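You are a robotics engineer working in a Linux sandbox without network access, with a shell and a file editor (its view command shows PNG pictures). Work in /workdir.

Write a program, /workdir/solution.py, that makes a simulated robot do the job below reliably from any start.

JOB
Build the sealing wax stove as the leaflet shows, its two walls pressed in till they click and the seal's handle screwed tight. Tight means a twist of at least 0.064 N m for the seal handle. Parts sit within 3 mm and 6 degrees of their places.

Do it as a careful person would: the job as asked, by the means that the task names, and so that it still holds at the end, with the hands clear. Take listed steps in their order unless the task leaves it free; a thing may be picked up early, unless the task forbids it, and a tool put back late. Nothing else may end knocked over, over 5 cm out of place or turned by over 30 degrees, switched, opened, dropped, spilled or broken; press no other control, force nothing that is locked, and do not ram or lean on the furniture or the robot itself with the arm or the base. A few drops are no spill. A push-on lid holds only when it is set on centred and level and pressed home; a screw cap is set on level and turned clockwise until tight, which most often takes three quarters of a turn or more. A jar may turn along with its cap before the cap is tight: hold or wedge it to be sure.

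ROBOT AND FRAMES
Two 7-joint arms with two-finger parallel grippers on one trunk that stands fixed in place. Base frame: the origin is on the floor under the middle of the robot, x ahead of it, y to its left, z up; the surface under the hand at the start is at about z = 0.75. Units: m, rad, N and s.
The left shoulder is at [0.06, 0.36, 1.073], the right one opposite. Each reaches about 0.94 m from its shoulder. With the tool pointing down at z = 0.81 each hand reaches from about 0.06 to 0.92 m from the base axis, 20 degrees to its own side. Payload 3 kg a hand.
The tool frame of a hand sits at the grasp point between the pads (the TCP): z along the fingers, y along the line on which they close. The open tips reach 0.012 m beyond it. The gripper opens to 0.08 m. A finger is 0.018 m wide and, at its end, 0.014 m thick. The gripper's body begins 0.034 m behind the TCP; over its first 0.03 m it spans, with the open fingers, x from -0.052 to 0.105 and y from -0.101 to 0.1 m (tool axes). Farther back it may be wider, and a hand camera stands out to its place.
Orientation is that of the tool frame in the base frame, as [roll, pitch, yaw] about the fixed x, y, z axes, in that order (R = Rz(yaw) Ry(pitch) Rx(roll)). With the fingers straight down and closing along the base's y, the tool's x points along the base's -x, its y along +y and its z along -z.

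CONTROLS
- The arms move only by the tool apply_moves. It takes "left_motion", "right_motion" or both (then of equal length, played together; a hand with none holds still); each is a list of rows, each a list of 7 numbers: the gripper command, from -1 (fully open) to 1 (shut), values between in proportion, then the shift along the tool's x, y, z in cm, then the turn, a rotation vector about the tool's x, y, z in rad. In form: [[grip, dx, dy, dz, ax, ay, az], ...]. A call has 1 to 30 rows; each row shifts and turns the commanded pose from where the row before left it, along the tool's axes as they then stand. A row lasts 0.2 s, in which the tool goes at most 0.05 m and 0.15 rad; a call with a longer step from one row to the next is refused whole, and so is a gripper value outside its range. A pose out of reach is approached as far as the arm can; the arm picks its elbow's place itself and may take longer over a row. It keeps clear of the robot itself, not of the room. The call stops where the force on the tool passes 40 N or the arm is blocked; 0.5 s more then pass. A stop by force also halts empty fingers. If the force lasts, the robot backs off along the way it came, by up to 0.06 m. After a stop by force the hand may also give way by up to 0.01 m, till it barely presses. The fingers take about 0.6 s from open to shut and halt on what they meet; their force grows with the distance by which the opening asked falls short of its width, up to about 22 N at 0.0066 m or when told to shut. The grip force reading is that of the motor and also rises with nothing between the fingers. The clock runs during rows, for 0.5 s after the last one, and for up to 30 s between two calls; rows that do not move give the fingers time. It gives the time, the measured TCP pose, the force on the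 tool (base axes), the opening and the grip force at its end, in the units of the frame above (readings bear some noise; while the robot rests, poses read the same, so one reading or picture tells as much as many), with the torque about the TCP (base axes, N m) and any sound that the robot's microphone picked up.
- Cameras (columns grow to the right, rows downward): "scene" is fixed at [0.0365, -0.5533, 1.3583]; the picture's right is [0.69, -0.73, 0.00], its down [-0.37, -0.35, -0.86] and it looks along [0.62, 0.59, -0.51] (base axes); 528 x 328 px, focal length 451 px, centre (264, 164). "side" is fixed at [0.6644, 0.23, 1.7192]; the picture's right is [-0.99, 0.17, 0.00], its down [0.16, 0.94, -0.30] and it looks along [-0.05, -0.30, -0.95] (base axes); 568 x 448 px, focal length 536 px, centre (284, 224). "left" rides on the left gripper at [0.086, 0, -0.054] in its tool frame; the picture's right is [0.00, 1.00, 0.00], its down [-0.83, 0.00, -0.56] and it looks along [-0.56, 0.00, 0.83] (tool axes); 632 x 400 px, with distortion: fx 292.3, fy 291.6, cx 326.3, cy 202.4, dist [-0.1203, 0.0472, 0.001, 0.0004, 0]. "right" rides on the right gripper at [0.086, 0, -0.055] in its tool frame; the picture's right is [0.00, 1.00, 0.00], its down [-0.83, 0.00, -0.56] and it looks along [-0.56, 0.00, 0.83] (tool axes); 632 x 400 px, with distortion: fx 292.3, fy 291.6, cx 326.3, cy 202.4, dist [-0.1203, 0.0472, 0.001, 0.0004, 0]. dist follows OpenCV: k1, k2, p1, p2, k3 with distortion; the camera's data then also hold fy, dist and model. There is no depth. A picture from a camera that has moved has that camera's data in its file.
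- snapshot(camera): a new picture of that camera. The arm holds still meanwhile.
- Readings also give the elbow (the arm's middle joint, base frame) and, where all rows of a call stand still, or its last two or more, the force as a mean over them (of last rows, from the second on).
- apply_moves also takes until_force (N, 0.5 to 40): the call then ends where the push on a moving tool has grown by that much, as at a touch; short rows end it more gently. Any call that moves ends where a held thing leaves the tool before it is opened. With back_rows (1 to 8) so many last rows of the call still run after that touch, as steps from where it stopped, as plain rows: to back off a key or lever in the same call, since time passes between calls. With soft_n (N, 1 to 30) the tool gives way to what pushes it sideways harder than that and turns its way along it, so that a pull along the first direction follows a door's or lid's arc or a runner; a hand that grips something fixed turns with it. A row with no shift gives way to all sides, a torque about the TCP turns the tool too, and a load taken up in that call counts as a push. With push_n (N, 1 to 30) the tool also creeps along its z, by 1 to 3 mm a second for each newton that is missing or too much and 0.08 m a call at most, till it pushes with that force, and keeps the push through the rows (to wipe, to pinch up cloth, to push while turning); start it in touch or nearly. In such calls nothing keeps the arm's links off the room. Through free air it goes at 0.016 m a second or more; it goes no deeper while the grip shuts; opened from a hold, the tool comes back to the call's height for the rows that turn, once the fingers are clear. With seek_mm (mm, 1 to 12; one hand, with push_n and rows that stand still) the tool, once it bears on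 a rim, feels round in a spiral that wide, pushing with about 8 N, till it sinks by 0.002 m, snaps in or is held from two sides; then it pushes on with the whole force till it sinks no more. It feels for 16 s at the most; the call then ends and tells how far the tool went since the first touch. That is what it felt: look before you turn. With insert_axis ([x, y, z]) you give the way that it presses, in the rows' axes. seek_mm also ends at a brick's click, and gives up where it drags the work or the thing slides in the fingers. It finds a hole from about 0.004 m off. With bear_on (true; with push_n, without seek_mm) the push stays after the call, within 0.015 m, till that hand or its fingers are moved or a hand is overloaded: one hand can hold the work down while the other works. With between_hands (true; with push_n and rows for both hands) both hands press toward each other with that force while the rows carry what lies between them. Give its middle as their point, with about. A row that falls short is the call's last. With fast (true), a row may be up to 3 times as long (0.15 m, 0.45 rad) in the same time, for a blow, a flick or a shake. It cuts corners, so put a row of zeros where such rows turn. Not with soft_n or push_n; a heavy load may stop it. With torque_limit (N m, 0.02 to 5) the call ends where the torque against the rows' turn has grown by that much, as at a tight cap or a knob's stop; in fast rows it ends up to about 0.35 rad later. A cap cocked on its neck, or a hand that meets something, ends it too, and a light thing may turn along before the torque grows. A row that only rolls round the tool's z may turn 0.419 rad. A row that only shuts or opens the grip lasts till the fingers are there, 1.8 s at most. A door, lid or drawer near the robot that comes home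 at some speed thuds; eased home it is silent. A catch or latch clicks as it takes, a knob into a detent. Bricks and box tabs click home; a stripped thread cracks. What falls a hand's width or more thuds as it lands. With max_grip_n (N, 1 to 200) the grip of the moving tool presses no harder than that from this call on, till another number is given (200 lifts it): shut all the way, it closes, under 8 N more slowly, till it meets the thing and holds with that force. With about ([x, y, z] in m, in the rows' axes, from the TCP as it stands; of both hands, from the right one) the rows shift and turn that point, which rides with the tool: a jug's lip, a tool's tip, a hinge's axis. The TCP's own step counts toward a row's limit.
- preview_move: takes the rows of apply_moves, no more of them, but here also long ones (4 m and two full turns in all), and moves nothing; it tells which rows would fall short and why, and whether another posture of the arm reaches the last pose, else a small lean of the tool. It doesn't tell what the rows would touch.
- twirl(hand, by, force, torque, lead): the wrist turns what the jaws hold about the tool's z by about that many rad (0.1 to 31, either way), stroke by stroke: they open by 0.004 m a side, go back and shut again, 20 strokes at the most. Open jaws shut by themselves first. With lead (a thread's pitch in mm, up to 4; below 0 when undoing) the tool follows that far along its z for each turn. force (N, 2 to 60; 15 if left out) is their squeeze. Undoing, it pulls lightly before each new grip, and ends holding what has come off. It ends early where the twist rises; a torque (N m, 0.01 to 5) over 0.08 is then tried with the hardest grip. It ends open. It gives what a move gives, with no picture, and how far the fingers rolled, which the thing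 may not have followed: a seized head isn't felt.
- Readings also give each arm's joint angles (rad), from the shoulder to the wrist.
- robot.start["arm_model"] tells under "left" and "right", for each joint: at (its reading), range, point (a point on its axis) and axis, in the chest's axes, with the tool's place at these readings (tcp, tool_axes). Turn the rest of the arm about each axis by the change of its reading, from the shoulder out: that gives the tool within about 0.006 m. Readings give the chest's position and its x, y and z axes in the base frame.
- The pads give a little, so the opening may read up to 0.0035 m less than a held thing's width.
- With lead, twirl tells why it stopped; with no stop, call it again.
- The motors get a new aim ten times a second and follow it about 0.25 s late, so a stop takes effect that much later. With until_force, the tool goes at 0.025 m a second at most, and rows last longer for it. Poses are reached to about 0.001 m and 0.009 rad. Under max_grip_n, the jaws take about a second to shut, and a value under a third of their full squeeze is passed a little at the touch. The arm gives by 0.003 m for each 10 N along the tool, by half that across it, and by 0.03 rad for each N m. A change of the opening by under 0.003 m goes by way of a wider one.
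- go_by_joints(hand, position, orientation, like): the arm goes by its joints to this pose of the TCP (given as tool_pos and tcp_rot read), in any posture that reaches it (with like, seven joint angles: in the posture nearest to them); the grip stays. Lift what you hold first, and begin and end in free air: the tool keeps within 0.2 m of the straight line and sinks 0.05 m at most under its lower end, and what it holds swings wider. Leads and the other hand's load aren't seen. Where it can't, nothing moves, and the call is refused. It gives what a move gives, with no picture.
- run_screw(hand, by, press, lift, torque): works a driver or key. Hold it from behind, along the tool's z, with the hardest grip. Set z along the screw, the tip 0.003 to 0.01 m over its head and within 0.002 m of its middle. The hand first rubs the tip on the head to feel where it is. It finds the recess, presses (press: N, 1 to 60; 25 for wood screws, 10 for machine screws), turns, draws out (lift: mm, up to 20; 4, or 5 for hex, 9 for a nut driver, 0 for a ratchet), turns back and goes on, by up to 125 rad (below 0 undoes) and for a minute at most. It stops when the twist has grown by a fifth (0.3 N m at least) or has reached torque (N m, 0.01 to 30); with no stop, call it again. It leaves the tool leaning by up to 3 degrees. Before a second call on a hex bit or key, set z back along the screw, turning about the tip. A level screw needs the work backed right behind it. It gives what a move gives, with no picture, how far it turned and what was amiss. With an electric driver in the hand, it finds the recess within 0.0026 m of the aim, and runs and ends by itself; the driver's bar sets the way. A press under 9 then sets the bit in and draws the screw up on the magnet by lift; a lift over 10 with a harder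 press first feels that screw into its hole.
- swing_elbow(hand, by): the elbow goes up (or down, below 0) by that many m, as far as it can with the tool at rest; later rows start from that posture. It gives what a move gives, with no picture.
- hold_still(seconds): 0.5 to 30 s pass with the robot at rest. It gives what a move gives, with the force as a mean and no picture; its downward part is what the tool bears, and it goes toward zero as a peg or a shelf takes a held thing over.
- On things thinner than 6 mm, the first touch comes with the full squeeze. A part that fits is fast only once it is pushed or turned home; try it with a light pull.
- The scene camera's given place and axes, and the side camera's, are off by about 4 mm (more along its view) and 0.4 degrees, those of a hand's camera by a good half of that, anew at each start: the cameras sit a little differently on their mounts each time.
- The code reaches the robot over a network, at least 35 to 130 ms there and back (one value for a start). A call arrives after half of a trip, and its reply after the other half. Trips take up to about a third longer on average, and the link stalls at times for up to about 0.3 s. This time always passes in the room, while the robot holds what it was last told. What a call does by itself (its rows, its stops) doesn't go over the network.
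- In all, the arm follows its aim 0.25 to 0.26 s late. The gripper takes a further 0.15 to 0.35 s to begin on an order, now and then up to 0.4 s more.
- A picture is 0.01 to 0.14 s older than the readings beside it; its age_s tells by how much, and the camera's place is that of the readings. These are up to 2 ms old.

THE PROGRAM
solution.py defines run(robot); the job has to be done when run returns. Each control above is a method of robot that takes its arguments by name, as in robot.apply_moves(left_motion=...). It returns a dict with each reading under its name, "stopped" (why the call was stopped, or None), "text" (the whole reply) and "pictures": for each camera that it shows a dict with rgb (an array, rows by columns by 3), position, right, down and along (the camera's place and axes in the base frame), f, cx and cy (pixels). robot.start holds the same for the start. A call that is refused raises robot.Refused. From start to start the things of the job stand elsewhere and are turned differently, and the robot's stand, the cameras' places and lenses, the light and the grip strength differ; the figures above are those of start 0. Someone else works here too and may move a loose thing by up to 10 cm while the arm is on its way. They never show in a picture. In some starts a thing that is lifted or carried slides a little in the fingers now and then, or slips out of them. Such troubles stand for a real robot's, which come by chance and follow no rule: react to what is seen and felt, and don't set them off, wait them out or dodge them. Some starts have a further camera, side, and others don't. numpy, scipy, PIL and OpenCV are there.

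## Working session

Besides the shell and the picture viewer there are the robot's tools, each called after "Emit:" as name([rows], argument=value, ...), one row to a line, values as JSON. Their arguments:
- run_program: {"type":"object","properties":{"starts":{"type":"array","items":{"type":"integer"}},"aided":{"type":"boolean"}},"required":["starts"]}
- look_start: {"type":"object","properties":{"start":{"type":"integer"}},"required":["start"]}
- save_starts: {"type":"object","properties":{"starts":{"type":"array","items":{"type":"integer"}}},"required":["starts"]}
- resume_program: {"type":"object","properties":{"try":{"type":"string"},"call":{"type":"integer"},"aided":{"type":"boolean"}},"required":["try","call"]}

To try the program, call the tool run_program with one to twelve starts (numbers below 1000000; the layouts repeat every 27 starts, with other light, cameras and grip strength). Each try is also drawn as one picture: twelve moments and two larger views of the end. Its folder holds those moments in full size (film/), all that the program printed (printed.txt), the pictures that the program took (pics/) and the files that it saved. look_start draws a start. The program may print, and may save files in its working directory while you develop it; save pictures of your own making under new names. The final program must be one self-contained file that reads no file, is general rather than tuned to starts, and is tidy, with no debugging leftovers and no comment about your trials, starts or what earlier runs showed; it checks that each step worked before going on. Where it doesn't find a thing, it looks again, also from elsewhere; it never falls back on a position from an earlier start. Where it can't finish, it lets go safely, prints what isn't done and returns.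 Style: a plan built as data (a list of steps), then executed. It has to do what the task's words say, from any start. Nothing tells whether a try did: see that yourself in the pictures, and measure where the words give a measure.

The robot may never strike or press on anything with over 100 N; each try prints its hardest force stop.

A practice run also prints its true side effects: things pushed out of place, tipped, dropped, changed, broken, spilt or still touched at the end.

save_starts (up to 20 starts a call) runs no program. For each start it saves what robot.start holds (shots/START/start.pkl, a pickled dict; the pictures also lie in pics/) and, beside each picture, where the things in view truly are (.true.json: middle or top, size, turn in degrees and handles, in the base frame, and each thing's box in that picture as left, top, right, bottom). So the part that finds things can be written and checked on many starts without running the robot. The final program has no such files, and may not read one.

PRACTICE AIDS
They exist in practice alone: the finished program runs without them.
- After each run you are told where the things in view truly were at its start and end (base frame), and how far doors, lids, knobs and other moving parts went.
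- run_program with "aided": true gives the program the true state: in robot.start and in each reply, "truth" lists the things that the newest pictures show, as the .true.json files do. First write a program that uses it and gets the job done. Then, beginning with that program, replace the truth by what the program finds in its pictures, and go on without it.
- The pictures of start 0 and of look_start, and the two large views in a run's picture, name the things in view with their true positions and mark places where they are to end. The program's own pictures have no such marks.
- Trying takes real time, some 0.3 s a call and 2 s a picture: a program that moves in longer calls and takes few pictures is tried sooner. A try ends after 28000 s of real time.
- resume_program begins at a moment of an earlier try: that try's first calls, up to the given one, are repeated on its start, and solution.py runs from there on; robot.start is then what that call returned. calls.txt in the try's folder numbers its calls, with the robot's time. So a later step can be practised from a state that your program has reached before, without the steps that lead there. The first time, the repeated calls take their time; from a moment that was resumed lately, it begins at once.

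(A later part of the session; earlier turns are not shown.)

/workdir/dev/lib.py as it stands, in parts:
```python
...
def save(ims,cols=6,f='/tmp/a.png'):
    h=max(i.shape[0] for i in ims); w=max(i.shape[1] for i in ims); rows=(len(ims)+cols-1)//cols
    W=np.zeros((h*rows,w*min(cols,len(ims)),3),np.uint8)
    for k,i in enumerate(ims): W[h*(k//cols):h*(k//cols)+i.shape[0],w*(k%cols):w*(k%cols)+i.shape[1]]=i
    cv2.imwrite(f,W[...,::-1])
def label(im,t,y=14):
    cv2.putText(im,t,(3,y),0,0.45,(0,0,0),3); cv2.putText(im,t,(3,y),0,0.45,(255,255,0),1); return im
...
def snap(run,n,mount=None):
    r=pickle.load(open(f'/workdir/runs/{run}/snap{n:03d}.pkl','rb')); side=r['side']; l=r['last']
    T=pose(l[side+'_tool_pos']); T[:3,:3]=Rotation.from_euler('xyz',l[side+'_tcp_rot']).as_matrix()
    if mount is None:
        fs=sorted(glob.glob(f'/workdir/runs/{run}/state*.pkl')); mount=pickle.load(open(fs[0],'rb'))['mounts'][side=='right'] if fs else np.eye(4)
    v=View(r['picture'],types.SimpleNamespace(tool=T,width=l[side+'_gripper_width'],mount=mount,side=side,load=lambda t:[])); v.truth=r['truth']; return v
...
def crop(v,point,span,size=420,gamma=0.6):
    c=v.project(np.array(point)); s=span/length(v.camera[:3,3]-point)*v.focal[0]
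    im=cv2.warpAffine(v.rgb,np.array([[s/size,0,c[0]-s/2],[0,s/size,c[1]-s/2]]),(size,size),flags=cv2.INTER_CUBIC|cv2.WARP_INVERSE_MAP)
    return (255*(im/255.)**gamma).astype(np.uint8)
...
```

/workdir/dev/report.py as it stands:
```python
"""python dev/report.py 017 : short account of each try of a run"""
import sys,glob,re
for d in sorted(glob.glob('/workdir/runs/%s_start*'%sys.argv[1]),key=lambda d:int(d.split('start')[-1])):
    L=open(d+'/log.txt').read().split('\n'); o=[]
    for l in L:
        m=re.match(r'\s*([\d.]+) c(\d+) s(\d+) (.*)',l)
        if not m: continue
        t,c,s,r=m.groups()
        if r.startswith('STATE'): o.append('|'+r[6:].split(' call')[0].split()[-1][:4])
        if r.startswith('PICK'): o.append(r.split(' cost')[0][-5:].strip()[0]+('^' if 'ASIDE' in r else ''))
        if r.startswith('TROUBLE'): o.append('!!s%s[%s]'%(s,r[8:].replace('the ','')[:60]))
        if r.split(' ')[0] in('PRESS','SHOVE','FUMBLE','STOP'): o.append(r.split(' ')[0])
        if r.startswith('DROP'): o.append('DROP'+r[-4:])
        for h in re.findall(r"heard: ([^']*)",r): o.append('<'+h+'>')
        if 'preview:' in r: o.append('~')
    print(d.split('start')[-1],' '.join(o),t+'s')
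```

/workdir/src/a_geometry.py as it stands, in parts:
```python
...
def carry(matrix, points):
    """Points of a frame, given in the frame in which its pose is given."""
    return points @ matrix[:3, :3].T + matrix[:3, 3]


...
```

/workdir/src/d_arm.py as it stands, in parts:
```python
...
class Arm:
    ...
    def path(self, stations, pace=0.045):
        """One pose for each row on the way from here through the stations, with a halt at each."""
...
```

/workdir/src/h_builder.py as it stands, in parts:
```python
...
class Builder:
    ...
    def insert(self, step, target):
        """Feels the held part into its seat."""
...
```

Emit:
run_program(starts=[66,67,68,69,72,74,76,77,78,81], aided=true)

```text
start 66: the program ran to its end; ended at 581 s after 310 calls; force stops 0; side effects: none; picture: runs/026_start66/film.png
truly, at the start (base frame, m): stone slab middle [0.58, -0.044, 0.769], turned 8.0 degrees; tea light middle [0.545, 0.061, 0.767], turned 1.0 degrees; hob plate middle [0.54, 0.285, 0.769], turned -90.0 degrees; melting pan middle [0.57, -0.307, 0.76], turned -20.0 degrees; wax bead pot middle [0.466, -0.187, 0.764], turned 6.0 degrees; six-sided seal head middle [0.543, -0.215, 0.761], turned -158.0 degrees; side wall middle [0.65, 0.315, 0.788], turned -90.0 degrees; side wall middle [0.65, 0.255, 0.788], turned -90.0 degrees; seal handle middle [0.598, -0.177, 0.79], turned -85.0 degrees; blue project board middle [0.595, 0.08, 0.759], turned -90.0 degrees; wax stove leaflet middle [0.831, 0.054, 0.883], turned -92.0 degrees
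truly, at the end (base frame, m): stone slab middle [0.58, -0.044, 0.769], turned 8.0 degrees; tea light middle [0.539, -0.051, 0.781], turned 28.0 degrees; hob plate middle [0.538, -0.05, 0.824], turned 9.0 degrees; melting pan middle [0.541, -0.062, 0.825], turned 8.0 degrees; wax bead pot middle [0.637, -0.011, 0.787], turned -8.0 degrees; six-sided seal head middle [0.645, -0.059, 0.784], turned -172.0 degrees; side wall middle [0.502, -0.056, 0.799], turned -172.0 degrees; side wall middle [0.575, -0.045, 0.799], turned -172.0 degrees; seal handle middle [0.645, -0.059, 0.818], turned -99.0 degrees
truly, parts that move: print key slides from 0 (shut) to 2 (open) mm: -0 at the start, -0 to -0 on the way, -0 at the end
The stove is built.

start 67: the program ran to its end; ended at 586 s after 322 calls; force stops 0; side effects: none; picture: runs/026_start67/film.png
truly, at the start (base frame, m): stone slab middle [0.575, -0.02, 0.769], turned -90.0 degrees; tea light middle [0.45, -0.002, 0.767], turned -148.0 degrees; hob plate middle [0.49, 0.185, 0.769], turned -90.0 degrees; melting pan middle [0.464, -0.21, 0.769], turned -81.0 degrees; wax bead pot middle [0.529, -0.365, 0.764], turned 15.0 degrees; six-sided seal head middle [0.422, -0.269, 0.761], turned 154.0 degrees; side wall middle [0.6, 0.215, 0.788], turned -90.0 degrees; side wall middle [0.6, 0.155, 0.788], turned -90.0 degrees; seal handle middle [0.446, -0.35, 0.781], turned -128.0 degrees; index card middle [0.74, 0.24, 0.751], turned -87.0 degrees; blue project board middle [0.545, -0.02, 0.759], turned -90.0 degrees; wax stove leaflet middle [0.783, -0.047, 0.883], turned -91.0 degrees; index card middle [0.86, 0.24, 0.751], turned -90.0 degrees
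truly, at the end (base frame, m): stone slab middle [0.575, -0.02, 0.769], turned -90.0 degrees; tea light middle [0.575, 0.022, 0.781], turned -146.0 degrees; hob plate middle [0.575, 0.022, 0.824], turned -90.0 degrees; melting pan middle [0.562, 0.022, 0.825], turned -91.0 degrees; wax bead pot middle [0.599, -0.082, 0.787], turned -35.0 degrees; six-sided seal head middle [0.551, -0.082, 0.784], turned 149.0 degrees; side wall middle [0.575, 0.059, 0.799], turned -90.0 degrees; side wall middle [0.575, -0.015, 0.799], turned -90.0 degrees; seal handle middle [0.551, -0.082, 0.818], turned -113.0 degrees
truly, parts that move: print key slides from 0 (shut) to 2 (open) mm: -0 at the start, -0 to -0 on the way, -0 at the end; wax warmer switch slides from 0 (shut) to 12 (open) mm: 0 at the start, 0 to 0 on the way, 0 at the end
The stove is built.

start 68: the program ran to its end; ended at 588 s after 325 calls; force stops 0; side effects: none; picture: runs/026_start68/film.png
truly, at the start (base frame, m): stone slab middle [0.676, 0.101, 0.769], turned -88.0 degrees; tea light middle [0.625, -0.082, 0.767], turned -126.0 degrees; hob plate middle [0.583, 0.303, 0.769], turned -88.0 degrees; melting pan middle [0.532, -0.062, 0.765], turned -2.0 degrees; wax bead pot middle [0.75, -0.032, 0.773], turned 120.0 degrees; six-sided seal head middle [0.573, 0.222, 0.77], turned 42.0 degrees; side wall middle [0.691, 0.337, 0.788], turned -88.0 degrees; side wall middle [0.694, 0.277, 0.788], turned -88.0 degrees; seal handle middle [0.66, -0.164, 0.79], turned 106.0 degrees; wax stove leaflet middle [0.885, 0.06, 0.883], turned -90.0 degrees; blue project board middle [0.646, 0.1, 0.759], turned -88.0 degrees; index card middle [0.84, 0.34, 0.751], turned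 -87.0 degrees
truly, at the end (base frame, m): stone slab middle [0.676, 0.101, 0.769], turned -88.0 degrees; tea light middle [0.674, 0.143, 0.781], turned -111.0 degrees; hob plate middle [0.674, 0.143, 0.824], turned -87.0 degrees; melting pan middle [0.661, 0.142, 0.825], turned -88.0 degrees; wax bead pot middle [0.702, 0.04, 0.787], turned -160.0 degrees; six-sided seal head middle [0.654, 0.038, 0.784], turned -27.0 degrees; side wall middle [0.676, 0.106, 0.799], turned -88.0 degrees; side wall middle [0.673, 0.18, 0.799], turned -88.0 degrees; seal handle middle [0.654, 0.038, 0.818], turned 101.0 degrees
The stove is built.

start 69: the program ran to its end; ended at 576 s after 321 calls; force stops 0; side effects: none; picture: runs/026_start69/film.png
truly, at the start (base frame, m): stone slab middle [0.581, 0.001, 0.769], turned -90.0 degrees; tea light middle [0.483, 0.003, 0.767], turned 142.0 degrees; hob plate middle [0.497, 0.207, 0.769], turned -90.0 degrees; melting pan middle [0.501, -0.366, 0.76], turned -27.0 degrees; wax bead pot middle [0.429, -0.129, 0.769], turned -166.0 degrees; six-sided seal head middle [0.56, 0.137, 0.77], turned 173.0 degrees; side wall middle [0.607, 0.236, 0.788], turned -90.0 degrees; side wall middle [0.607, 0.176, 0.788], turned -90.0 degrees; seal handle middle [0.425, -0.25, 0.781], turned -56.0 degrees; index card middle [0.74, 0.24, 0.751], turned -87.0 degrees; wax stove leaflet middle [0.793, -0.151, 0.883], turned -91.0 degrees; blue project board middle [0.551, 0.002, 0.759], turned -90.0 degrees; index card middle [0.86, 0.24, 0.751], turned -90.0 degrees
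truly, at the end (base frame, m): stone slab middle [0.581, 0.001, 0.769], turned -90.0 degrees; tea light middle [0.581, 0.044, 0.781], turned 154.0 degrees; hob plate middle [0.581, 0.043, 0.824], turned -90.0 degrees; melting pan middle [0.568, 0.044, 0.825], turned -91.0 degrees; wax bead pot middle [0.605, -0.06, 0.787], turned 169.0 degrees; six-sided seal head middle [0.556, -0.06, 0.784], turned 148.0 degrees; side wall middle [0.581, 0.006, 0.799], turned -90.0 degrees; side wall middle [0.581, 0.08, 0.799], turned -91.0 degrees; seal handle middle [0.556, -0.06, 0.818], turned -57.0 degrees
truly, parts that move: print key slides from 0 (shut) to 2 (open) mm: -0 at the start, -0 to -0 on the way, -0 at the end; printer power switch slides from 0 (shut) to 12 (open) mm: 0 at the start, 0 to 0 on the way, 0 at the end; wax warmer switch slides from 0 (shut) to 12 (open) mm: 0 at the start, 0 to 0 on the way, 0 at the end
The stove is built.

start 72: the program ran to its end; ended at 658 s after 348 calls; force stops 0; side effects: none; picture: runs/026_start72/film.png
truly, at the start (base frame, m): stone slab middle [0.718, -0.06, 0.769], turned -89.0 degrees; tea light middle [0.604, -0.022, 0.767], turned -140.0 degrees; hob plate middle [0.631, 0.144, 0.769], turned -89.0 degrees; melting pan middle [0.579, -0.105, 0.773], turned 69.0 degrees; wax bead pot middle [0.731, -0.369, 0.766], turned 0.0 degrees; six-sided seal head middle [0.732, -0.436, 0.761], turned 63.0 degrees; side wall middle [0.74, 0.175, 0.788], turned -89.0 degrees; side wall middle [0.741, 0.115, 0.788], turned -89.0 degrees; seal handle middle [0.661, -0.189, 0.79], turned -84.0 degrees; index card middle [0.89, 0.19, 0.751], turned -87.0 degrees; blue project board middle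 [0.688, -0.06, 0.759], turned -89.0 degrees
truly, at the end (base frame, m): stone slab middle [0.716, -0.061, 0.769], turned -90.0 degrees; tea light middle [0.716, -0.019, 0.781], turned -130.0 degrees; hob plate middle [0.716, -0.019, 0.824], turned 90.0 degrees; melting pan middle [0.703, -0.019, 0.825], turned -90.0 degrees; wax bead pot middle [0.741, -0.123, 0.787], turned -16.0 degrees; six-sided seal head middle [0.693, -0.123, 0.784], turned -152.0 degrees; side wall middle [0.716, 0.018, 0.799], turned -90.0 degrees; side wall middle [0.716, -0.056, 0.799], turned -90.0 degrees; seal handle middle [0.693, -0.123, 0.818], turned -84.0 degrees
Trying again, as the right hand was stopped in row 6 (right hand): the held thing left the tool; the commanded pose is now the measured one.
The stove is built.

start 74: the program ran to its end; ended at 564 s after 307 calls; force stops 0; side effects: none; picture: runs/026_start74/film.png
truly, at the start (base frame, m): stone slab middle [0.682, -0.074, 0.769], turned -91.0 degrees; tea light middle [0.533, -0.1, 0.764], turned -42.0 degrees; hob plate middle [0.602, 0.133, 0.769], turned -91.0 degrees; melting pan middle [0.539, -0.215, 0.771], turned 78.0 degrees; wax bead pot middle [0.507, -0.348, 0.764], turned 109.0 degrees; six-sided seal head middle [0.627, -0.222, 0.77], turned -36.0 degrees; side wall middle [0.712, 0.16, 0.788], turned -91.0 degrees; side wall middle [0.711, 0.1, 0.788], turned -91.0 degrees; seal handle middle [0.748, -0.295, 0.79], turned -142.0 degrees; blue project board middle [0.652, -0.074, 0.759], turned -91.0 degrees; index card middle [0.84, 0.19, 0.751], turned -87.0 degrees
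truly, at the end (base frame, m): stone slab middle [0.681, -0.074, 0.769], turned -91.0 degrees; tea light middle [0.682, -0.031, 0.781], turned 1.0 degrees; hob plate middle [0.681, -0.032, 0.824], turned 89.0 degrees; melting pan middle [0.669, -0.032, 0.825], turned -90.0 degrees; wax bead pot middle [0.704, -0.137, 0.787], turned 66.0 degrees; six-sided seal head middle [0.656, -0.136, 0.784], turned -153.0 degrees; side wall middle [0.681, -0.069, 0.799], turned -91.0 degrees; side wall middle [0.682, 0.005, 0.799], turned -91.0 degrees; seal handle middle [0.656, -0.136, 0.818], turned -145.0 degrees
truly, parts that move: print key slides from 0 (shut) to 2 (open) mm: -0 at the start, -0 to -0 on the way, -0 at the end; printer power switch slides from 0 (shut) to 12 (open) mm: 0 at the start, 0 to 0 on the way, 0 at the end
The stove is built.

start 76: the program ran to its end; ended at 593 s after 318 calls; force stops 0; side effects: none; picture: runs/026_start76/film.png
truly, at the start (base frame, m): stone slab middle [0.755, -0.018, 0.769], turned -78.0 degrees; tea light middle [0.572, -0.107, 0.763], turned -41.0 degrees; hob plate middle [0.64, 0.185, 0.769], turned -90.0 degrees; melting pan middle [0.731, -0.245, 0.769], turned -23.0 degrees; wax bead pot middle [0.6, -0.043, 0.773], turned -11.0 degrees; six-sided seal head middle [0.799, -0.35, 0.761], turned 138.0 degrees; side wall middle [0.75, 0.215, 0.788], turned -90.0 degrees; side wall middle [0.75, 0.155, 0.788], turned -90.0 degrees; seal handle middle [0.729, -0.173, 0.79], turned 0.0 degrees; blue project board middle [0.695, -0.02, 0.759], turned -90.0 degrees
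truly, at the end (base frame, m): stone slab middle [0.754, -0.019, 0.769], turned -79.0 degrees; tea light middle [0.746, 0.022, 0.781], turned 30.0 degrees; hob plate middle [0.746, 0.022, 0.824], turned -79.0 degrees; melting pan middle [0.735, 0.019, 0.825], turned -78.0 degrees; wax bead pot middle [0.789, -0.076, 0.787], turned -48.0 degrees; six-sided seal head middle [0.742, -0.085, 0.784], turned 101.0 degrees; side wall middle [0.753, -0.014, 0.799], turned -79.0 degrees; side wall middle [0.739, 0.059, 0.799], turned -79.0 degrees; seal handle middle [0.742, -0.085, 0.818], turned -1.0 degrees
truly, parts that move: wax warmer switch slides from 0 (shut) to 12 (open) mm: 0 at the start, 0 to 0 on the way, 0 at the end; print key slides from 0 (shut) to 2 (open) mm: -0 at the start, -0 to -0 on the way, -0 at the end
The stove is built.

start 77: the program ran to its end; ended at 790 s after 436 calls; force stops 0; side effects: none; picture: runs/026_start77/film.png
truly, at the start (base frame, m): stone slab middle [0.675, 0.079, 0.769], turned -91.0 degrees; tea light middle [0.625, -0.095, 0.767], turned -161.0 degrees; hob plate middle [0.595, 0.286, 0.769], turned -91.0 degrees; melting pan middle [0.624, -0.224, 0.76], turned -15.0 degrees; wax bead pot middle [0.561, -0.054, 0.773], turned 169.0 degrees; six-sided seal head middle [0.565, 0.046, 0.77], turned -77.0 degrees; side wall middle [0.705, 0.313, 0.788], turned -91.0 degrees; side wall middle [0.704, 0.253, 0.788], turned -91.0 degrees; seal handle middle [0.681, -0.236, 0.762], turned 8.0 degrees; wax stove leaflet middle [0.874, 0.049, 0.883], turned -90.0 degrees; blue project board middle [0.645, 0.08, 0.759], turned -91.0 degrees
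truly, at the end (base frame, m): stone slab middle [0.675, 0.079, 0.769], turned -91.0 degrees; tea light middle [0.676, 0.121, 0.781], turned -160.0 degrees; hob plate middle [0.675, 0.121, 0.824], turned -91.0 degrees; melting pan middle [0.662, 0.121, 0.825], turned -90.0 degrees; wax bead pot middle [0.697, 0.016, 0.787], turned -116.0 degrees; six-sided seal head middle [0.65, 0.017, 0.784], turned -151.0 degrees; side wall middle [0.676, 0.158, 0.799], turned -91.0 degrees; side wall middle [0.675, 0.084, 0.799], turned -91.0 degrees; seal handle middle [0.65, 0.017, 0.818], turned -166.0 degrees
Trying again, as the right hand was stopped in row 9 (right hand): the held thing left the tool; the commanded pose is now the measured one.
Trying again, as the pan does not show between the fingers.
Trying again, as the pan does not show between the fingers.
Trying again, as the pan does not show between the fingers.
The stove is built.

start 78: the program ran to its end; ended at 634 s after 329 calls; force stops 0; side effects: none; picture: runs/026_start78/film.png
truly, at the start (base frame, m): stone slab middle [0.706, 0.09, 0.769], turned 0.0 degrees; tea light middle [0.648, -0.046, 0.767], turned -60.0 degrees; hob plate middle [0.651, 0.242, 0.769], turned -90.0 degrees; melting pan middle [0.71, -0.199, 0.769], turned 9.0 degrees; wax bead pot middle [0.799, -0.23, 0.773], turned 56.0 degrees; six-sided seal head middle [0.767, -0.009, 0.77], turned -161.0 degrees; side wall middle [0.76, 0.272, 0.788], turned -90.0 degrees; side wall middle [0.761, 0.212, 0.788], turned -90.0 degrees; seal handle middle [0.571, -0.057, 0.781], turned -23.0 degrees
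truly, at the end (base frame, m): stone slab middle [0.706, 0.09, 0.769], turned 0.0 degrees; tea light middle [0.664, 0.09, 0.781], turned -63.0 degrees; hob plate middle [0.664, 0.09, 0.824], turned -180.0 degrees; melting pan middle [0.664, 0.078, 0.825], turned 1.0 degrees; wax bead pot middle [0.768, 0.114, 0.787], turned 63.0 degrees; six-sided seal head middle [0.768, 0.066, 0.784], turned -123.0 degrees; side wall middle [0.627, 0.09, 0.799], turned -180.0 degrees; side wall middle [0.701, 0.09, 0.799], turned -180.0 degrees; seal handle middle [0.768, 0.066, 0.818], turned -30.0 degrees
truly, parts that move: print key slides from 0 (shut) to 2 (open) mm: -0 at the start, -0 to -0 on the way, -0 at the end; printer power switch slides from 0 (shut) to 12 (open) mm: 0 at the start, 0 to 0 on the way, 0 at the end
The stove is built.

start 81: the program ran to its end; ended at 669 s after 356 calls; force stops 0; side effects: none; picture: runs/026_start81/film.png
truly, at the start (base frame, m): stone slab middle [0.657, -0.094, 0.769], turned -167.0 degrees; tea light middle [0.614, -0.254, 0.767], turned 112.0 degrees; hob plate middle [0.585, 0.203, 0.769], turned -88.0 degrees; melting pan middle [0.55, 0.045, 0.769], turned -169.0 degrees; wax bead pot middle [0.677, -0.256, 0.773], turned -41.0 degrees; six-sided seal head middle [0.529, -0.207, 0.766], turned -144.0 degrees; side wall middle [0.694, 0.236, 0.788], turned -88.0 degrees; side wall middle [0.695, 0.176, 0.788], turned -88.0 degrees; seal handle middle [0.737, -0.354, 0.781], turned -7.0 degrees; blue project board middle [0.645, -0.001, 0.759], turned -88.0 degrees; index card middle [0.84, 0.24, 0.751], turned -87.0 degrees; wax stove leaflet middle [0.887, -0.09, 0.883], turned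 -92.0 degrees
truly, at the end (base frame, m): stone slab middle [0.657, -0.094, 0.769], turned -167.0 degrees; tea light middle [0.697, -0.085, 0.781], turned 119.0 degrees; hob plate middle [0.697, -0.085, 0.824], turned -167.0 degrees; melting pan middle [0.694, -0.072, 0.825], turned -165.0 degrees; wax bead pot middle [0.602, -0.132, 0.787], turned -38.0 degrees; six-sided seal head middle [0.591, -0.085, 0.784], turned -168.0 degrees; side wall middle [0.734, -0.076, 0.799], turned 13.0 degrees; side wall middle [0.662, -0.093, 0.799], turned -167.0 degrees; seal handle middle [0.591, -0.085, 0.818], turned -18.0 degrees
The stove is built.
```

```bash
cd /workdir && python dev/report.py 026 && python dev/margins.py 026; grep -n -i "pan" runs/026_start77/log.txt | sed -n 1,70p | cut -c1-200
```

```text
66 |ligh r |wall l <snap> |wall l <snap> |hob l |pan r |pot l |head l |hand r |end 575.0s
67 |ligh l |wall l <snap> |wall l <snap> |hob r |pan l |pot r |head l |hand r |end 580.0s
68 |ligh l |wall l <snap> |wall l <snap> <pop> PRESS <snap> |hob l |pan l |pot r |head l |hand r |end 581.7s
69 |ligh l |wall l <snap> |wall l <snap> |hob r |pan r |pot r |head r |hand l |end 569.2s
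72 |ligh r |wall l <snap> |wall l <snap> |hob l |pan l |pot r^ !!s53[right hand was stopped in row 6 (right hand): held thing lef] |pot r |head r |hand r |end 651.8s
74 |ligh l |wall l <snap> |wall l <snap> |hob l |pan l |pot r |head r |hand r |end 558.7s
76 |ligh l |wall l <snap> |wall l <snap> |hob l |pan r |pot r |head r |hand r |end 586.3s
77 |ligh l |wall l <snap> |wall l <snap> |hob l |pan r <thud> !!s46[right hand was stopped in row 9 (right hand): held thing lef] |pan r !!s60[pan does not show between fingers] !!s61[pan does not show between fingers] !!s63[pan does not show between fingers] |pan r |pot l |head l |hand r^ |hand r |end 784.3s
78 |ligh l |wall l <snap> |wall l <snap> |hob l |pan r |pot r^ |pot l |head l |hand l |end 627.6s
81 |ligh r |wall l <snap> |wall l PRESS PRESS <pop> PRESS PRESS PRESS <snap> PRESS PRESS PRESS <snap> |hob r |pan r |pot r |head l |hand r |end 662.8s
calib  20 med 0.59 0.55(26_77s8) 0.56(26_67s11) 0.56(26_74s8) 0.56(26_77s11) 0.57(26_68s8)
load handle 21 med 0.57 0.50(26_72s75) 0.53(26_68s70) 0.53(26_81s69) 0.54(26_76s68) 0.55(26_66s66)
load head 20 med 0.66 0.43(26_81s62) 0.47(26_67s60) 0.54(26_69s61) 0.54(26_81s61) 0.55(26_68s64)
load hob 20 med 0.55 0.45(26_76s41) 0.48(26_76s40) 0.51(26_72s41) 0.51(26_74s39) 0.51(26_77s39)
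load light 20 med 0.62 0.48(26_67s17) 0.50(26_67s18) 0.55(26_72s19) 0.58(26_74s15) 0.59(26_81s19)
load pan 24 med 0.42 0.15(26_77s60) 0.16(26_77s61) 0.17(26_77s62) 0.19(26_77s63) 0.27(26_77s71)
load pot 21 med 0.64 0.55(26_76s54) 0.58(26_78s52) 0.59(26_68s57) 0.60(26_74s53) 0.61(26_69s54)
load wall 40 med 0.61 0.52(26_81s34) 0.53(26_67s25) 0.53(26_81s33) 0.55(26_72s26) 0.56(26_67s24)
seat handle 20 med 0.68 0.51(26_81s78) 0.55(26_72s85) 0.61(26_69s78) 0.61(26_76s78) 0.65(26_76s76)
seat head 10 med 0.56 0.51(26_77s88) 0.55(26_67s62) 0.55(26_68s66) 0.55(26_69s64) 0.55(26_72s71)
seat hob 23 med 0.62 0.43(26_72s85) 0.44(26_72s57) 0.47(26_76s78) 0.52(26_69s78) 0.54(26_68s80)
seat light 10 med 0.66 0.52(26_77s20) 0.61(26_72s22) 0.64(26_76s22) 0.65(26_78s20) 0.66(26_68s22)
seat pan 21 med 0.59 0.46(26_72s85) 0.51(26_76s50) 0.52(26_72s57) 0.52(26_76s78) 0.54(26_67s48)
seat pot 20 med 0.69 0.58(26_77s106) 0.60(26_68s59) 0.60(26_81s78) 0.62(26_76s57) 0.64(26_69s57)
seat wall 20 med 0.64 0.53(26_67s34) 0.54(26_72s36) 0.56(26_67s27) 0.56(26_81s36) 0.58(26_72s29)
slab  253 med 0.58 0.41(26_67s18) 0.41(26_76s57) 0.42(26_72s40) 0.44(26_67s60) 0.44(26_68s59)
slabway  10 med 0.28 0.26(26_66s5) 0.26(26_76s5) 0.26(26_77s5) 0.27(26_67s5) 0.27(26_72s5)
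still  85 med 0.61 0.41(26_67s58) 0.45(26_72s32) 0.45(26_72s39) 0.47(26_67s23) 0.47(26_67s30)
stud  50 med 0.68 0.52(26_66s72) 0.55(26_69s72) 0.56(26_72s80) 0.56(26_81s74) 0.58(26_77s101)
19:  41.4 c36 s11   candidate pan 0.51 (628.7 -209.0 756.1) T23.3 y-13.5
20:  41.4 c36 s11     TRUTH pan err [ 1.4 -0.2  0.9] tilt 23/23 yaw -14/-15.0
123: 206.6 c164 s41 STATE pan call 164 cpu 16
124: 218.2 c171 s43   candidate pan 0.49 (627.9 -209.8 756.0) T22.3 y-14.8
125: 218.2 c171 s43   candidate pan 0.44 (628.5 -210.1 755.5) T21.2 y-15.6
126: 226.4 c177 s45   candidate pan 0.44 (627.7 -209.6 756.2) T22.4 y-14.6
127: 226.4 c177 s45   candidate pan 0.36 (628.1 -210.8 754.1) T17.6 y114.5
128: 226.4 c177 s45     TRUTH pan err [ 0.3 -0.7  1.4] tilt 22/22 yaw -15/-15.0
129: 226.4 c177 s45 PICK pan right cost 5.5 (627.7 -218.8 778.4) T157.6 y-152.6 w41 (677.1 121.4 839.3) T180.0 y133.9 
130: 234.9 c181 s46   still there pan 0.55 [-0.3 -0.6  0. ]
135: 251.3 c194 s48   candidate pan -0.0 (642.5 -106.9 761.9) T14.3 y-37.6
136: 251.3 c194 s48   candidate pan 0.52 (625.8 -222.7 750.3) T0.0 y2.7
137: 256.6 c200 s50   candidate pan 0.38 (625.6 -222.7 750.2) T0.0 y3.5
138: 256.6 c200 s50   candidate pan 0.38 (625.6 -222.7 750.2) T0.0 y3.5
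139: 264.8 c206 s52   candidate pan 0.39 (625.5 -222.6 750.5) T0.0 y3.3
140: 264.8 c206 s52   candidate pan 0.39 (625.5 -222.6 750.5) T0.0 y3.3
141: 264.8 c206 s52     TRUTH pan err [0.2 0.  1. ] tilt 0/0 yaw 3/2.0
145: 277.2 c213 s54 STATE pan call 213 cpu 29
146: 288.4 c220 s56   candidate pan 0.42 (625.5 -222.5 750.4) T0.0 y3.4
147: 288.4 c220 s56   candidate pan 0.42 (625.5 -222.5 750.4) T0.0 y3.4
148: 297.2 c226 s58   candidate pan 0.5 (625.6 -222.5 750.4) T0.0 y3.3
149: 297.2 c226 s58   candidate pan 0.5 (625.6 -222.5 750.4) T0.0 y3.3
150: 297.2 c226 s58     TRUTH pan err [0.3 0.1 1. ] tilt 0/0 yaw 3/2.0
151: 297.2 c226 s58 PICK pan right cost 3.3 (626.6 -223.4 774.3) T170.0 y-41.7 w41 (676.2 120.4 839.2) T170.0 y-136.1 
152: 309.9 c230 s59   still there pan 0.56 [-0.3 -0.3  0. ]
156: 321.3 c236 s60     TRUTH pan err [ 0.2 -0.5  5.2] tilt 2/1 yaw -90/-91.0
157: 321.3 c236 s60 TROUBLE the pan does not show between the fingers
159: 324.8 c240 s61     TRUTH pan err [ 0.3 -1.   5.4] tilt 1/0 yaw -90/-92.0
160: 324.8 c240 s61 TROUBLE the pan does not show between the fingers
162: 328.4 c244 s62     TRUTH pan err [ 0.  -0.7  5.2] tilt 1/0 yaw -91/-92.0
164: 334.5 c248 s63     TRUTH pan err [ 0.  -0.3  5.2] tilt 3/0 yaw -180/179.0
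167: 341.7 c251 s63     TRUTH pan err [-0.5 -0.1  6. ] tilt 0/0 yaw 179/179.0
168: 343.5 c252 s63 TROUBLE the pan does not show between the fingers
169: 348.4 c258 s65   candidate pan 0.6 (718.9 -94.6 759.2) T0.0 y178.5
170: 348.4 c258 s65     TRUTH pan err [ 0.3 -1.2  0.7] tilt 0/0 yaw 178/179.0
174: 358.8 c265 s67 STATE pan call 265 cpu 38
175: 370.7 c272 s69   candidate pan 0.62 (718.7 -94.6 759.6) T0.0 y178.5
176: 370.7 c272 s69     TRUTH pan err [ 0.1 -1.2  1.1] tilt 0/0 yaw 178/179.0
177: 370.7 c272 s69 PICK pan right cost 2.6 (718.1 -94.0 780.5) T170.0 y133.5 w41 (676.6 120.7 836.2) T170.0 y-136.1 
178: 376.1 c276 s70   still there pan 0.55 [-0.2  0.2  0. ]
182: 387.4 c282 s71     TRUTH pan err [ 1.7  1.  -0.2] tilt 2/1 yaw -93/-91.0
186: 389.1 c284 s72     TRUTH pan err [ 1.4  0.5 -0.4] tilt 0/2 yaw -90/-89.0
192: 398.3 c290 s72     TRUTH pan err [1.8 0.9 0.5] tilt 0/2 yaw -91/-90.0
193: 399.3 c291 s72     TRUTH pan err [ 1.  -0.3  6.3] tilt 0/0 yaw -91/-90.0
195: 405.6 c298 s74 VERIFY pan share 0.58 [-1.3  0.  -0.4] [-0.  -0.   0.8]
196: 405.6 c298 s74     TRUTH pan err [ 2.1 -0.4  0.9] tilt 0/0 yaw -91/-90.0
304: 784.3 c435 s106 VERIFY pan share 0.59 [-1.   0.3 -0.3] [-0.  -0.   0.5]
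305: 784.3 c435 s106     TRUTH pan err [2.7 0.7 0.9] tilt 0/0 yaw -91/-90.0
```

```bash
cd /workdir && sed -n 129,134p runs/026_start77/log.txt | cut -c1-220; sed -n 151,196p runs/026_start77/log.txt | cut -c1-220; echo; grep -n "" runs/026_start81/log.txt | sed -n '/STATE first wall/,/STATE hob/p' | grep -v "candidate" | cut -c1-200
```

```text
 226.4 c177 s45 PICK pan right cost 5.5 (627.7 -218.8 778.4) T157.6 y-152.6 w41 (677.1 121.4 839.3) T180.0 y133.9 
 234.9 c181 s46   still there pan 0.55 [-0.3 -0.6  0. ]
 237.4 c182 s46    > apply r {'until_force': 4}   z779.5 F [-0.7, -0.3, 0.4] M [-0.01, 0.0, 0.0] w57.0
 239.8 c183 s46    > apply r {'max_grip_n': 15}   z779.5 F [-0.2, 0.2, -0.1] M [0.05, -0.01, 0.01] w39.7
 244.2 c186 s46    > apply r {} ['heard: thud'] row 9: the held thing left the tool z873.5 F [0.2, 2.5, 0.3] M [-0.22, -0.02, -0.02] w21.9
 247.2 c188 s46 TROUBLE the right hand was stopped in row 9 (right hand): the held thing left the tool; the commanded pose is now the measured one
 297.2 c226 s58 PICK pan right cost 3.3 (626.6 -223.4 774.3) T170.0 y-41.7 w41 (676.2 120.4 839.2) T170.0 y-136.1 
 309.9 c230 s59   still there pan 0.56 [-0.3 -0.3  0. ]
 312.8 c231 s59    > apply r {'until_force': 4}   z775.2 F [0.0, -0.8, -0.7] M [-0.05, -0.02, -0.01] w57.0
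 314.8 c232 s59    > apply r {'max_grip_n': 15}   z775.2 F [-0.9, 0.0, 1.0] M [0.0, -0.01, 0.02] w40.2
 321.3 c236 s60   load [0.15 0.07 0.05] moved [ 0.1 -0.4  0.1] [-0.2  1.3 -0.6]
 321.3 c236 s60     TRUTH pan err [ 0.2 -0.5  5.2] tilt 2/1 yaw -90/-91.0
 321.3 c236 s60 TROUBLE the pan does not show between the fingers
 324.8 c240 s61   load [0.16 0.05 0.03] moved [ 0.1 -0.  -0.1] [ 0.1  1.6 -0.9]
 324.8 c240 s61     TRUTH pan err [ 0.3 -1.   5.4] tilt 1/0 yaw -90/-92.0
 324.8 c240 s61 TROUBLE the pan does not show between the fingers
 328.4 c244 s62   load [0.17 0.08 0.06] moved [ 0.2 -0.4  0.2] [ 0.1  1.5 -0.7]
 328.4 c244 s62     TRUTH pan err [ 0.  -0.7  5.2] tilt 1/0 yaw -91/-92.0
 334.5 c248 s63   load [0.19 0.03 0.06] moved [-0.6 -0.2  0.1] [ 0.5  2.2 -1.5]
 334.5 c248 s63     TRUTH pan err [ 0.  -0.3  5.2] tilt 3/0 yaw -180/179.0
 339.1 c249 s63    > apply r {'until_force': 4}   z791.9 F [0.1, 0.5, -0.3] M [0.0, 0.0, 0.0] w39.5
 340.7 c250 s63    > apply r {'until_force': 2.5}  row 5: touch z789.1 F [0.5, -0.2, 0.5] M [-0.02, -0.01, 0.02] w39.5
 341.7 c251 s63     TRUTH pan err [-0.5 -0.1  6. ] tilt 0/0 yaw 179/179.0
 343.5 c252 s63 TROUBLE the pan does not show between the fingers
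 348.4 c258 s65   candidate pan 0.6 (718.9 -94.6 759.2) T0.0 y178.5
 348.4 c258 s65     TRUTH pan err [ 0.3 -1.2  0.7] tilt 0/0 yaw 178/179.0
 358.8 c265 s67   slab 0.58 (676.4 79.4 778.3) T0.0 y-91.1
 358.8 c265 s67 VERIFY hob share 0.64 [-0.3  0.8 -0.5] [ 0.4 -0.3 -0.1]
 358.8 c265 s67     TRUTH hob err [2.2 0.3 0.3] tilt 0/0 yaw -91/-91.0
 358.8 c265 s67 STATE pan call 265 cpu 38
 370.7 c272 s69   candidate pan 0.62 (718.7 -94.6 759.6) T0.0 y178.5
 370.7 c272 s69     TRUTH pan err [ 0.1 -1.2  1.1] tilt 0/0 yaw 178/179.0
 370.7 c272 s69 PICK pan right cost 2.6 (718.1 -94.0 780.5) T170.0 y133.5 w41 (676.6 120.7 836.2) T170.0 y-136.1 
 376.1 c276 s70   still there pan 0.55 [-0.2  0.2  0. ]
 378.7 c277 s70    > apply r {'until_force': 4}   z779.9 F [0.2, -0.2, -0.2] M [0.0, -0.02, -0.01] w57.3
 380.9 c278 s70    > apply r {'max_grip_n': 15}   z780.2 F [-0.2, 0.4, -0.9] M [0.0, 0.0, 0.0] w40.1
 387.4 c282 s71   load [0.14 0.27 0.08] moved [-0.2 -0.3  6.1] [ 0.4 -2.2  1.4]
 387.4 c282 s71     TRUTH pan err [ 1.7  1.  -0.2] tilt 2/1 yaw -93/-91.0
 387.4 c282 s71   slab 0.52 (675.6 78.5 778.3) T0.0 y-90.9
 389.1 c283 s71    > apply r {'until_force': 5}   z862.9 F [0.6, 0.3, -0.1] M [-0.01, 0.0, 0.01] w39.7
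 389.1 c284 s72   load [0.41 0.11 0.24] moved [ 0.6 -0.  -0.5] [-0.2  0.1 -0.9]
 389.1 c284 s72     TRUTH pan err [ 1.4  0.5 -0.4] tilt 0/2 yaw -90/-89.0
 389.1 c284 s72   slab 0.54 (675.4 78.3 778.3) T0.0 y-90.8
 390.9 c285 s72    > apply r {'until_force': 5}   z856.1 F [0.3, 0.4, -0.4] M [0.02, -0.01, 0.0] w39.7
 395.7 c289 s72   over rim (676.4 120.5 828.2) T0.4 y-90.7 target (676.0 120.3 815.3) T0.0 y-90.8
 398.3 c290 s72    > apply r {'until_force': 2.5}   z846.8 F [0.4, -0.3, -1.2] M [0.0, -0.01, 0.01] w39.7
 398.3 c290 s72   height 5.6 off [-0.9  0.5]
 398.3 c290 s72     TRUTH pan err [1.8 0.9 0.5] tilt 0/2 yaw -91/-90.0
 399.3 c291 s72     TRUTH pan err [ 1.  -0.3  6.3] tilt 0/0 yaw -91/-90.0
 405.6 c298 s74   slab 0.57 (675.8 78.4 778.3) T0.0 y-90.9
 405.6 c298 s74 VERIFY pan share 0.58 [-1.3  0.  -0.4] [-0.  -0.   0.8]
 405.6 c298 s74     TRUTH pan err [ 2.1 -0.4  0.9] tilt 0/0 yaw -91/-90.0

56:  98.4 c77 s22 STATE first wall call 77 cpu 14
58: 108.6 c84 s24     TRUTH first wall err [-0.4 -0.2  0.2] tilt 0/0 yaw -88/-88.0
59: 108.6 c84 s24 PICK first wall left cost 0.4 (694.6 175.8 804.5) T180.0 y-178.0 w10 (661.5 -92.9 815.3) T180.0 y103.2 
60: 112.0 c88 s25   still there first wall 0.55 [0.3 0.3 0. ]
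61: 115.0 c89 s25    > apply l {'until_force': 4}   z806.5 F [0.5, -0.4, 0.5] M [-0.01, 0.0, -0.01] w25.9
62: 116.8 c90 s25    > apply l {'max_grip_n': 15}   z806.5 F [1.3, 2.7, 0.0] M [0.1, 0.01, -0.04] w9.4
63: 122.6 c94 s26   load [0.61 0.45 0.34] moved [-0.8 -0.2 -0. ] [-0.4 -0.1 -0.2]
64: 122.6 c94 s26     TRUTH first wall err [-0.5 -1.3  0.1] tilt 1/1 yaw -166/-167.0
65: 122.6 c94 s26   slab 0.67 (656.0 -94.6 778.3) T0.0 y-166.5
66: 127.1 c95 s26    > apply l {'until_force': 5}   z834.1 F [-0.6, 0.0, 1.4] M [0.02, 0.03, -0.04] w9.3
67: 127.1 c96 s27   load [0.59 0.4  0.31] moved [-0.1 -0.1  0.1] [0. 0. 0.]
68: 127.1 c96 s27     TRUTH first wall err [ 0.1 -0.5 -0.3] tilt 0/1 yaw -167/-167.0
69: 127.1 c96 s27   slab 0.56 (656.3 -95.2 778.3) T0.0 y-166.4
70: 128.8 c97 s27    > apply l {'until_force': 5}   z829.2 F [0.7, 0.3, -0.2] M [0.01, 0.0, 0.0] w9.3
71: 128.8 c97 s27   over rim (661.2 -94.4 782.1) T0.2 y-166.7 target (661.2 -94.1 770.3) T0.0 y-166.4
72: 130.8 c98 s27    > apply l {'until_force': 2.5}  row 7: touch z823.5 F [-0.3, -1.0, 0.4] M [-0.01, -0.01, -0.01] w9.3
73: 130.8 c98 s27   height 6.1 off [0.4 0.2]
74: 130.8 c98 s27     TRUTH first wall err [-0.4 -0.8  0.1] tilt 0/0 yaw -167/-167.0
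75: 133.0 c99 s27    > apply l {'push_n': 12, 'insert_axis': [0.0, 0.01, 1.0], 'seek_mm': 3} ['heard: snap'] row 3: it sank and bears again, or is held from two sides z816.8 F [-1.0, 0.0, 0.9] M [-0.0
76: 134.3 c100 s27     TRUTH first wall err [ 0.4 -0.9 -0.7] tilt 0/0 yaw -167/-167.0
77: 141.7 c107 s29   slab 0.66 (655.9 -94.4 778.3) T0.0 y-166.4
78: 141.7 c107 s29 VERIFY first wall share 0.62 [ 0.3  0.3 -0.2] [ 0.2 -0.2  0.7]
79: 141.7 c107 s29     TRUTH first wall err [-0.3 -0.3  0. ] tilt 0/0 yaw -166/-167.0
80: 141.7 c107 s29 STATE second wall call 107 cpu 15
82: 147.9 c113 s31     TRUTH second wall err [-0.9 -0.1  0. ] tilt 0/0 yaw 92/-88.0
83: 147.9 c113 s31 PICK second wall left cost 2.5 (693.1 236.6 804.2) T170.0 y92.1 w46 (732.0 -76.1 815.2) T170.0 y-166.4 
84: 153.7 c117 s32   still there second wall 0.7 [ 0.  -0.8  0. ]
85: 156.7 c118 s32    > apply l {'until_force': 4}   z803.4 F [-0.4, 0.3, -0.3] M [0.0, 0.03, 0.03] w61.6
86: 158.5 c119 s32    > apply l {'max_grip_n': 15}   z803.5 F [-0.3, 0.9, 0.4] M [0.0, 0.0, 0.0] w45.9
87: 165.3 c123 s33   load [0.53 0.38] moved [-0.4  0.3 -0.3] [ 0.7 -2.3  0.1]
88: 165.3 c123 s33     TRUTH second wall err [-0.2  0.7  0.7] tilt 2/0 yaw -167/13.0
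89: 165.3 c123 s33   slab 0.77 (656.4 -94.4 778.3) T0.0 y-166.5
90: 169.7 c124 s33    > apply l {'until_force': 5}   z830.7 F [-0.7, 0.1, 0.1] M [-0.01, 0.01, -0.02] w45.9
91: 169.7 c125 s34   load [0.52 0.26 0.32] moved [ 0.7  0.1 -0.1] [-0.3  1.5  0.4]
92: 169.7 c125 s34     TRUTH second wall err [-0.5  0.3  0.6] tilt 2/2 yaw -167/13.0
93: 169.7 c125 s34   slab 0.52 (656.5 -94.2 778.3) T0.0 y-166.7
94: 171.4 c126 s34    > apply l {'until_force': 5}   z826.5 F [-0.8, 0.3, 0.5] M [-0.01, 0.03, -0.01] w45.9
95: 171.4 c126 s34   over rim (733.3 -75.4 782.6) T0.1 y-166.4 target (733.3 -76.0 770.3) T0.0 y-166.7
96: 174.6 c127 s34    > apply l {'until_force': 2.5}  row 13: touch z815.3 F [0.7, -0.3, 0.3] M [0.01, 0.01, 0.0] w45.9
97: 174.6 c127 s34   height 1.1 off [-0.2  0.2]
98: 174.6 c127 s34     TRUTH second wall err [-0.8  0.2  0.2] tilt 0/0 yaw -166/13.0
99: 176.2 c128 s34    > apply l {'push_n': 12, 'insert_axis': [0.16, -0.01, 0.99], 'seek_mm': 3}  row 3: it sank and bears again, or is held from two sides z813.7 F [0.8, 0.6, 0.4] M [-0.04, 0.04, -0.
100: 177.4 c129 s34     TRUTH second wall err [-0.   0.2  0.5] tilt 0/0 yaw -167/14.0
101: 183.5 c136 s36   slab 0.46 (656.3 -94.2 778.3) T0.0 y-166.7
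102: 183.5 c136 s36 VERIFY second wall share 0.56 [-0.5  0.3 -0.6] [-1.  -1.5  1.2]
103: 183.5 c136 s36     TRUTH second wall err [ 0.2 -0.1  1. ] tilt 0/0 yaw -167/14.0
104: 183.5 c136 s36 PRESS second wall right (733.2 -76.1 840.3) T180.0 y-166.7
105: 197.3 c141 s36    > apply r {'until_force': 2.5}  row 10: touch z840.0 F [0.1, -0.3, -0.7] M [0.0, -0.02, -0.01] w0.0
106: 199.4 c142 s36 PRESS first wall right (661.1 -93.1 840.3) T180.0 y-166.7
107: 205.1 c146 s36    > apply r {'until_force': 2.5} ['heard: pop'] row 9: touch z839.8 F [-0.1, 0.2, -0.2] M [0.06, 0.03, -0.02] w0.0
108: 207.1 c147 s36 PRESS second wall right (733.2 -76.1 840.3) T180.0 y-166.7
109: 213.1 c151 s36    > apply r {'until_force': 2.5}  row 11: touch z839.8 F [-0.5, 0.7, 1.4] M [0.0, -0.02, -0.03] w0.0
110: 215.1 c152 s36 PRESS first wall right (661.1 -93.1 840.3) T180.0 y-166.7
111: 220.8 c156 s36    > apply r {'until_force': 2.5}  row 7: touch z839.8 F [0.8, 0.2, 0.3] M [-0.02, 0.01, 0.02] w0.0
112: 222.8 c157 s36 PRESS second wall right (733.2 -76.1 840.3) T180.0 y-166.7
113: 229.1 c161 s36    > apply r {'until_force': 4} ['heard: snap'] row 10: touch z839.8 F [-1.2, -0.7, 0.4] M [0.04, -0.01, -0.04] w0.0
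114: 231.1 c162 s36 PRESS first wall right (661.1 -93.1 840.3) T180.0 y-166.7
115: 236.7 c166 s36    > apply r {'until_force': 4}  row 7: touch z839.8 F [-0.8, 0.9, 0.2] M [0.01, 0.0, 0.0] w0.0
116: 238.7 c167 s36 PRESS second wall right (733.2 -76.1 840.3) T180.0 y-166.7
117: 245.2 c171 s36    > apply r {'until_force': 4}  row 11: touch z839.9 F [0.1, 0.5, 1.6] M [0.01, 0.02, -0.05] w0.0
118: 247.2 c172 s36 PRESS first wall right (661.1 -93.1 840.3) T180.0 y-166.7
119: 253.1 c176 s36    > apply r {'until_force': 4} ['heard: snap'] row 8: touch z839.9 F [-1.0, 0.7, 1.5] M [-0.02, 0.02, -0.04] w0.0
120: 255.1 c177 s36 STATE hob call 177 cpu 18
```

```bash
cd /workdir && cat > /tmp/v.py <<'E'
import sys; sys.path.insert(0,'/workdir/dev')
from lib import *
ims=[]
for n in (59,60,61,62,71,72):
    v=snap('026_start77',n); ims.append(label(crop(v,carry(v.tool,np.array([0,0,0.01])),0.11,420),str(n)))
save(ims,3)
E
python /tmp/v.py
```

```text
(no output)
```

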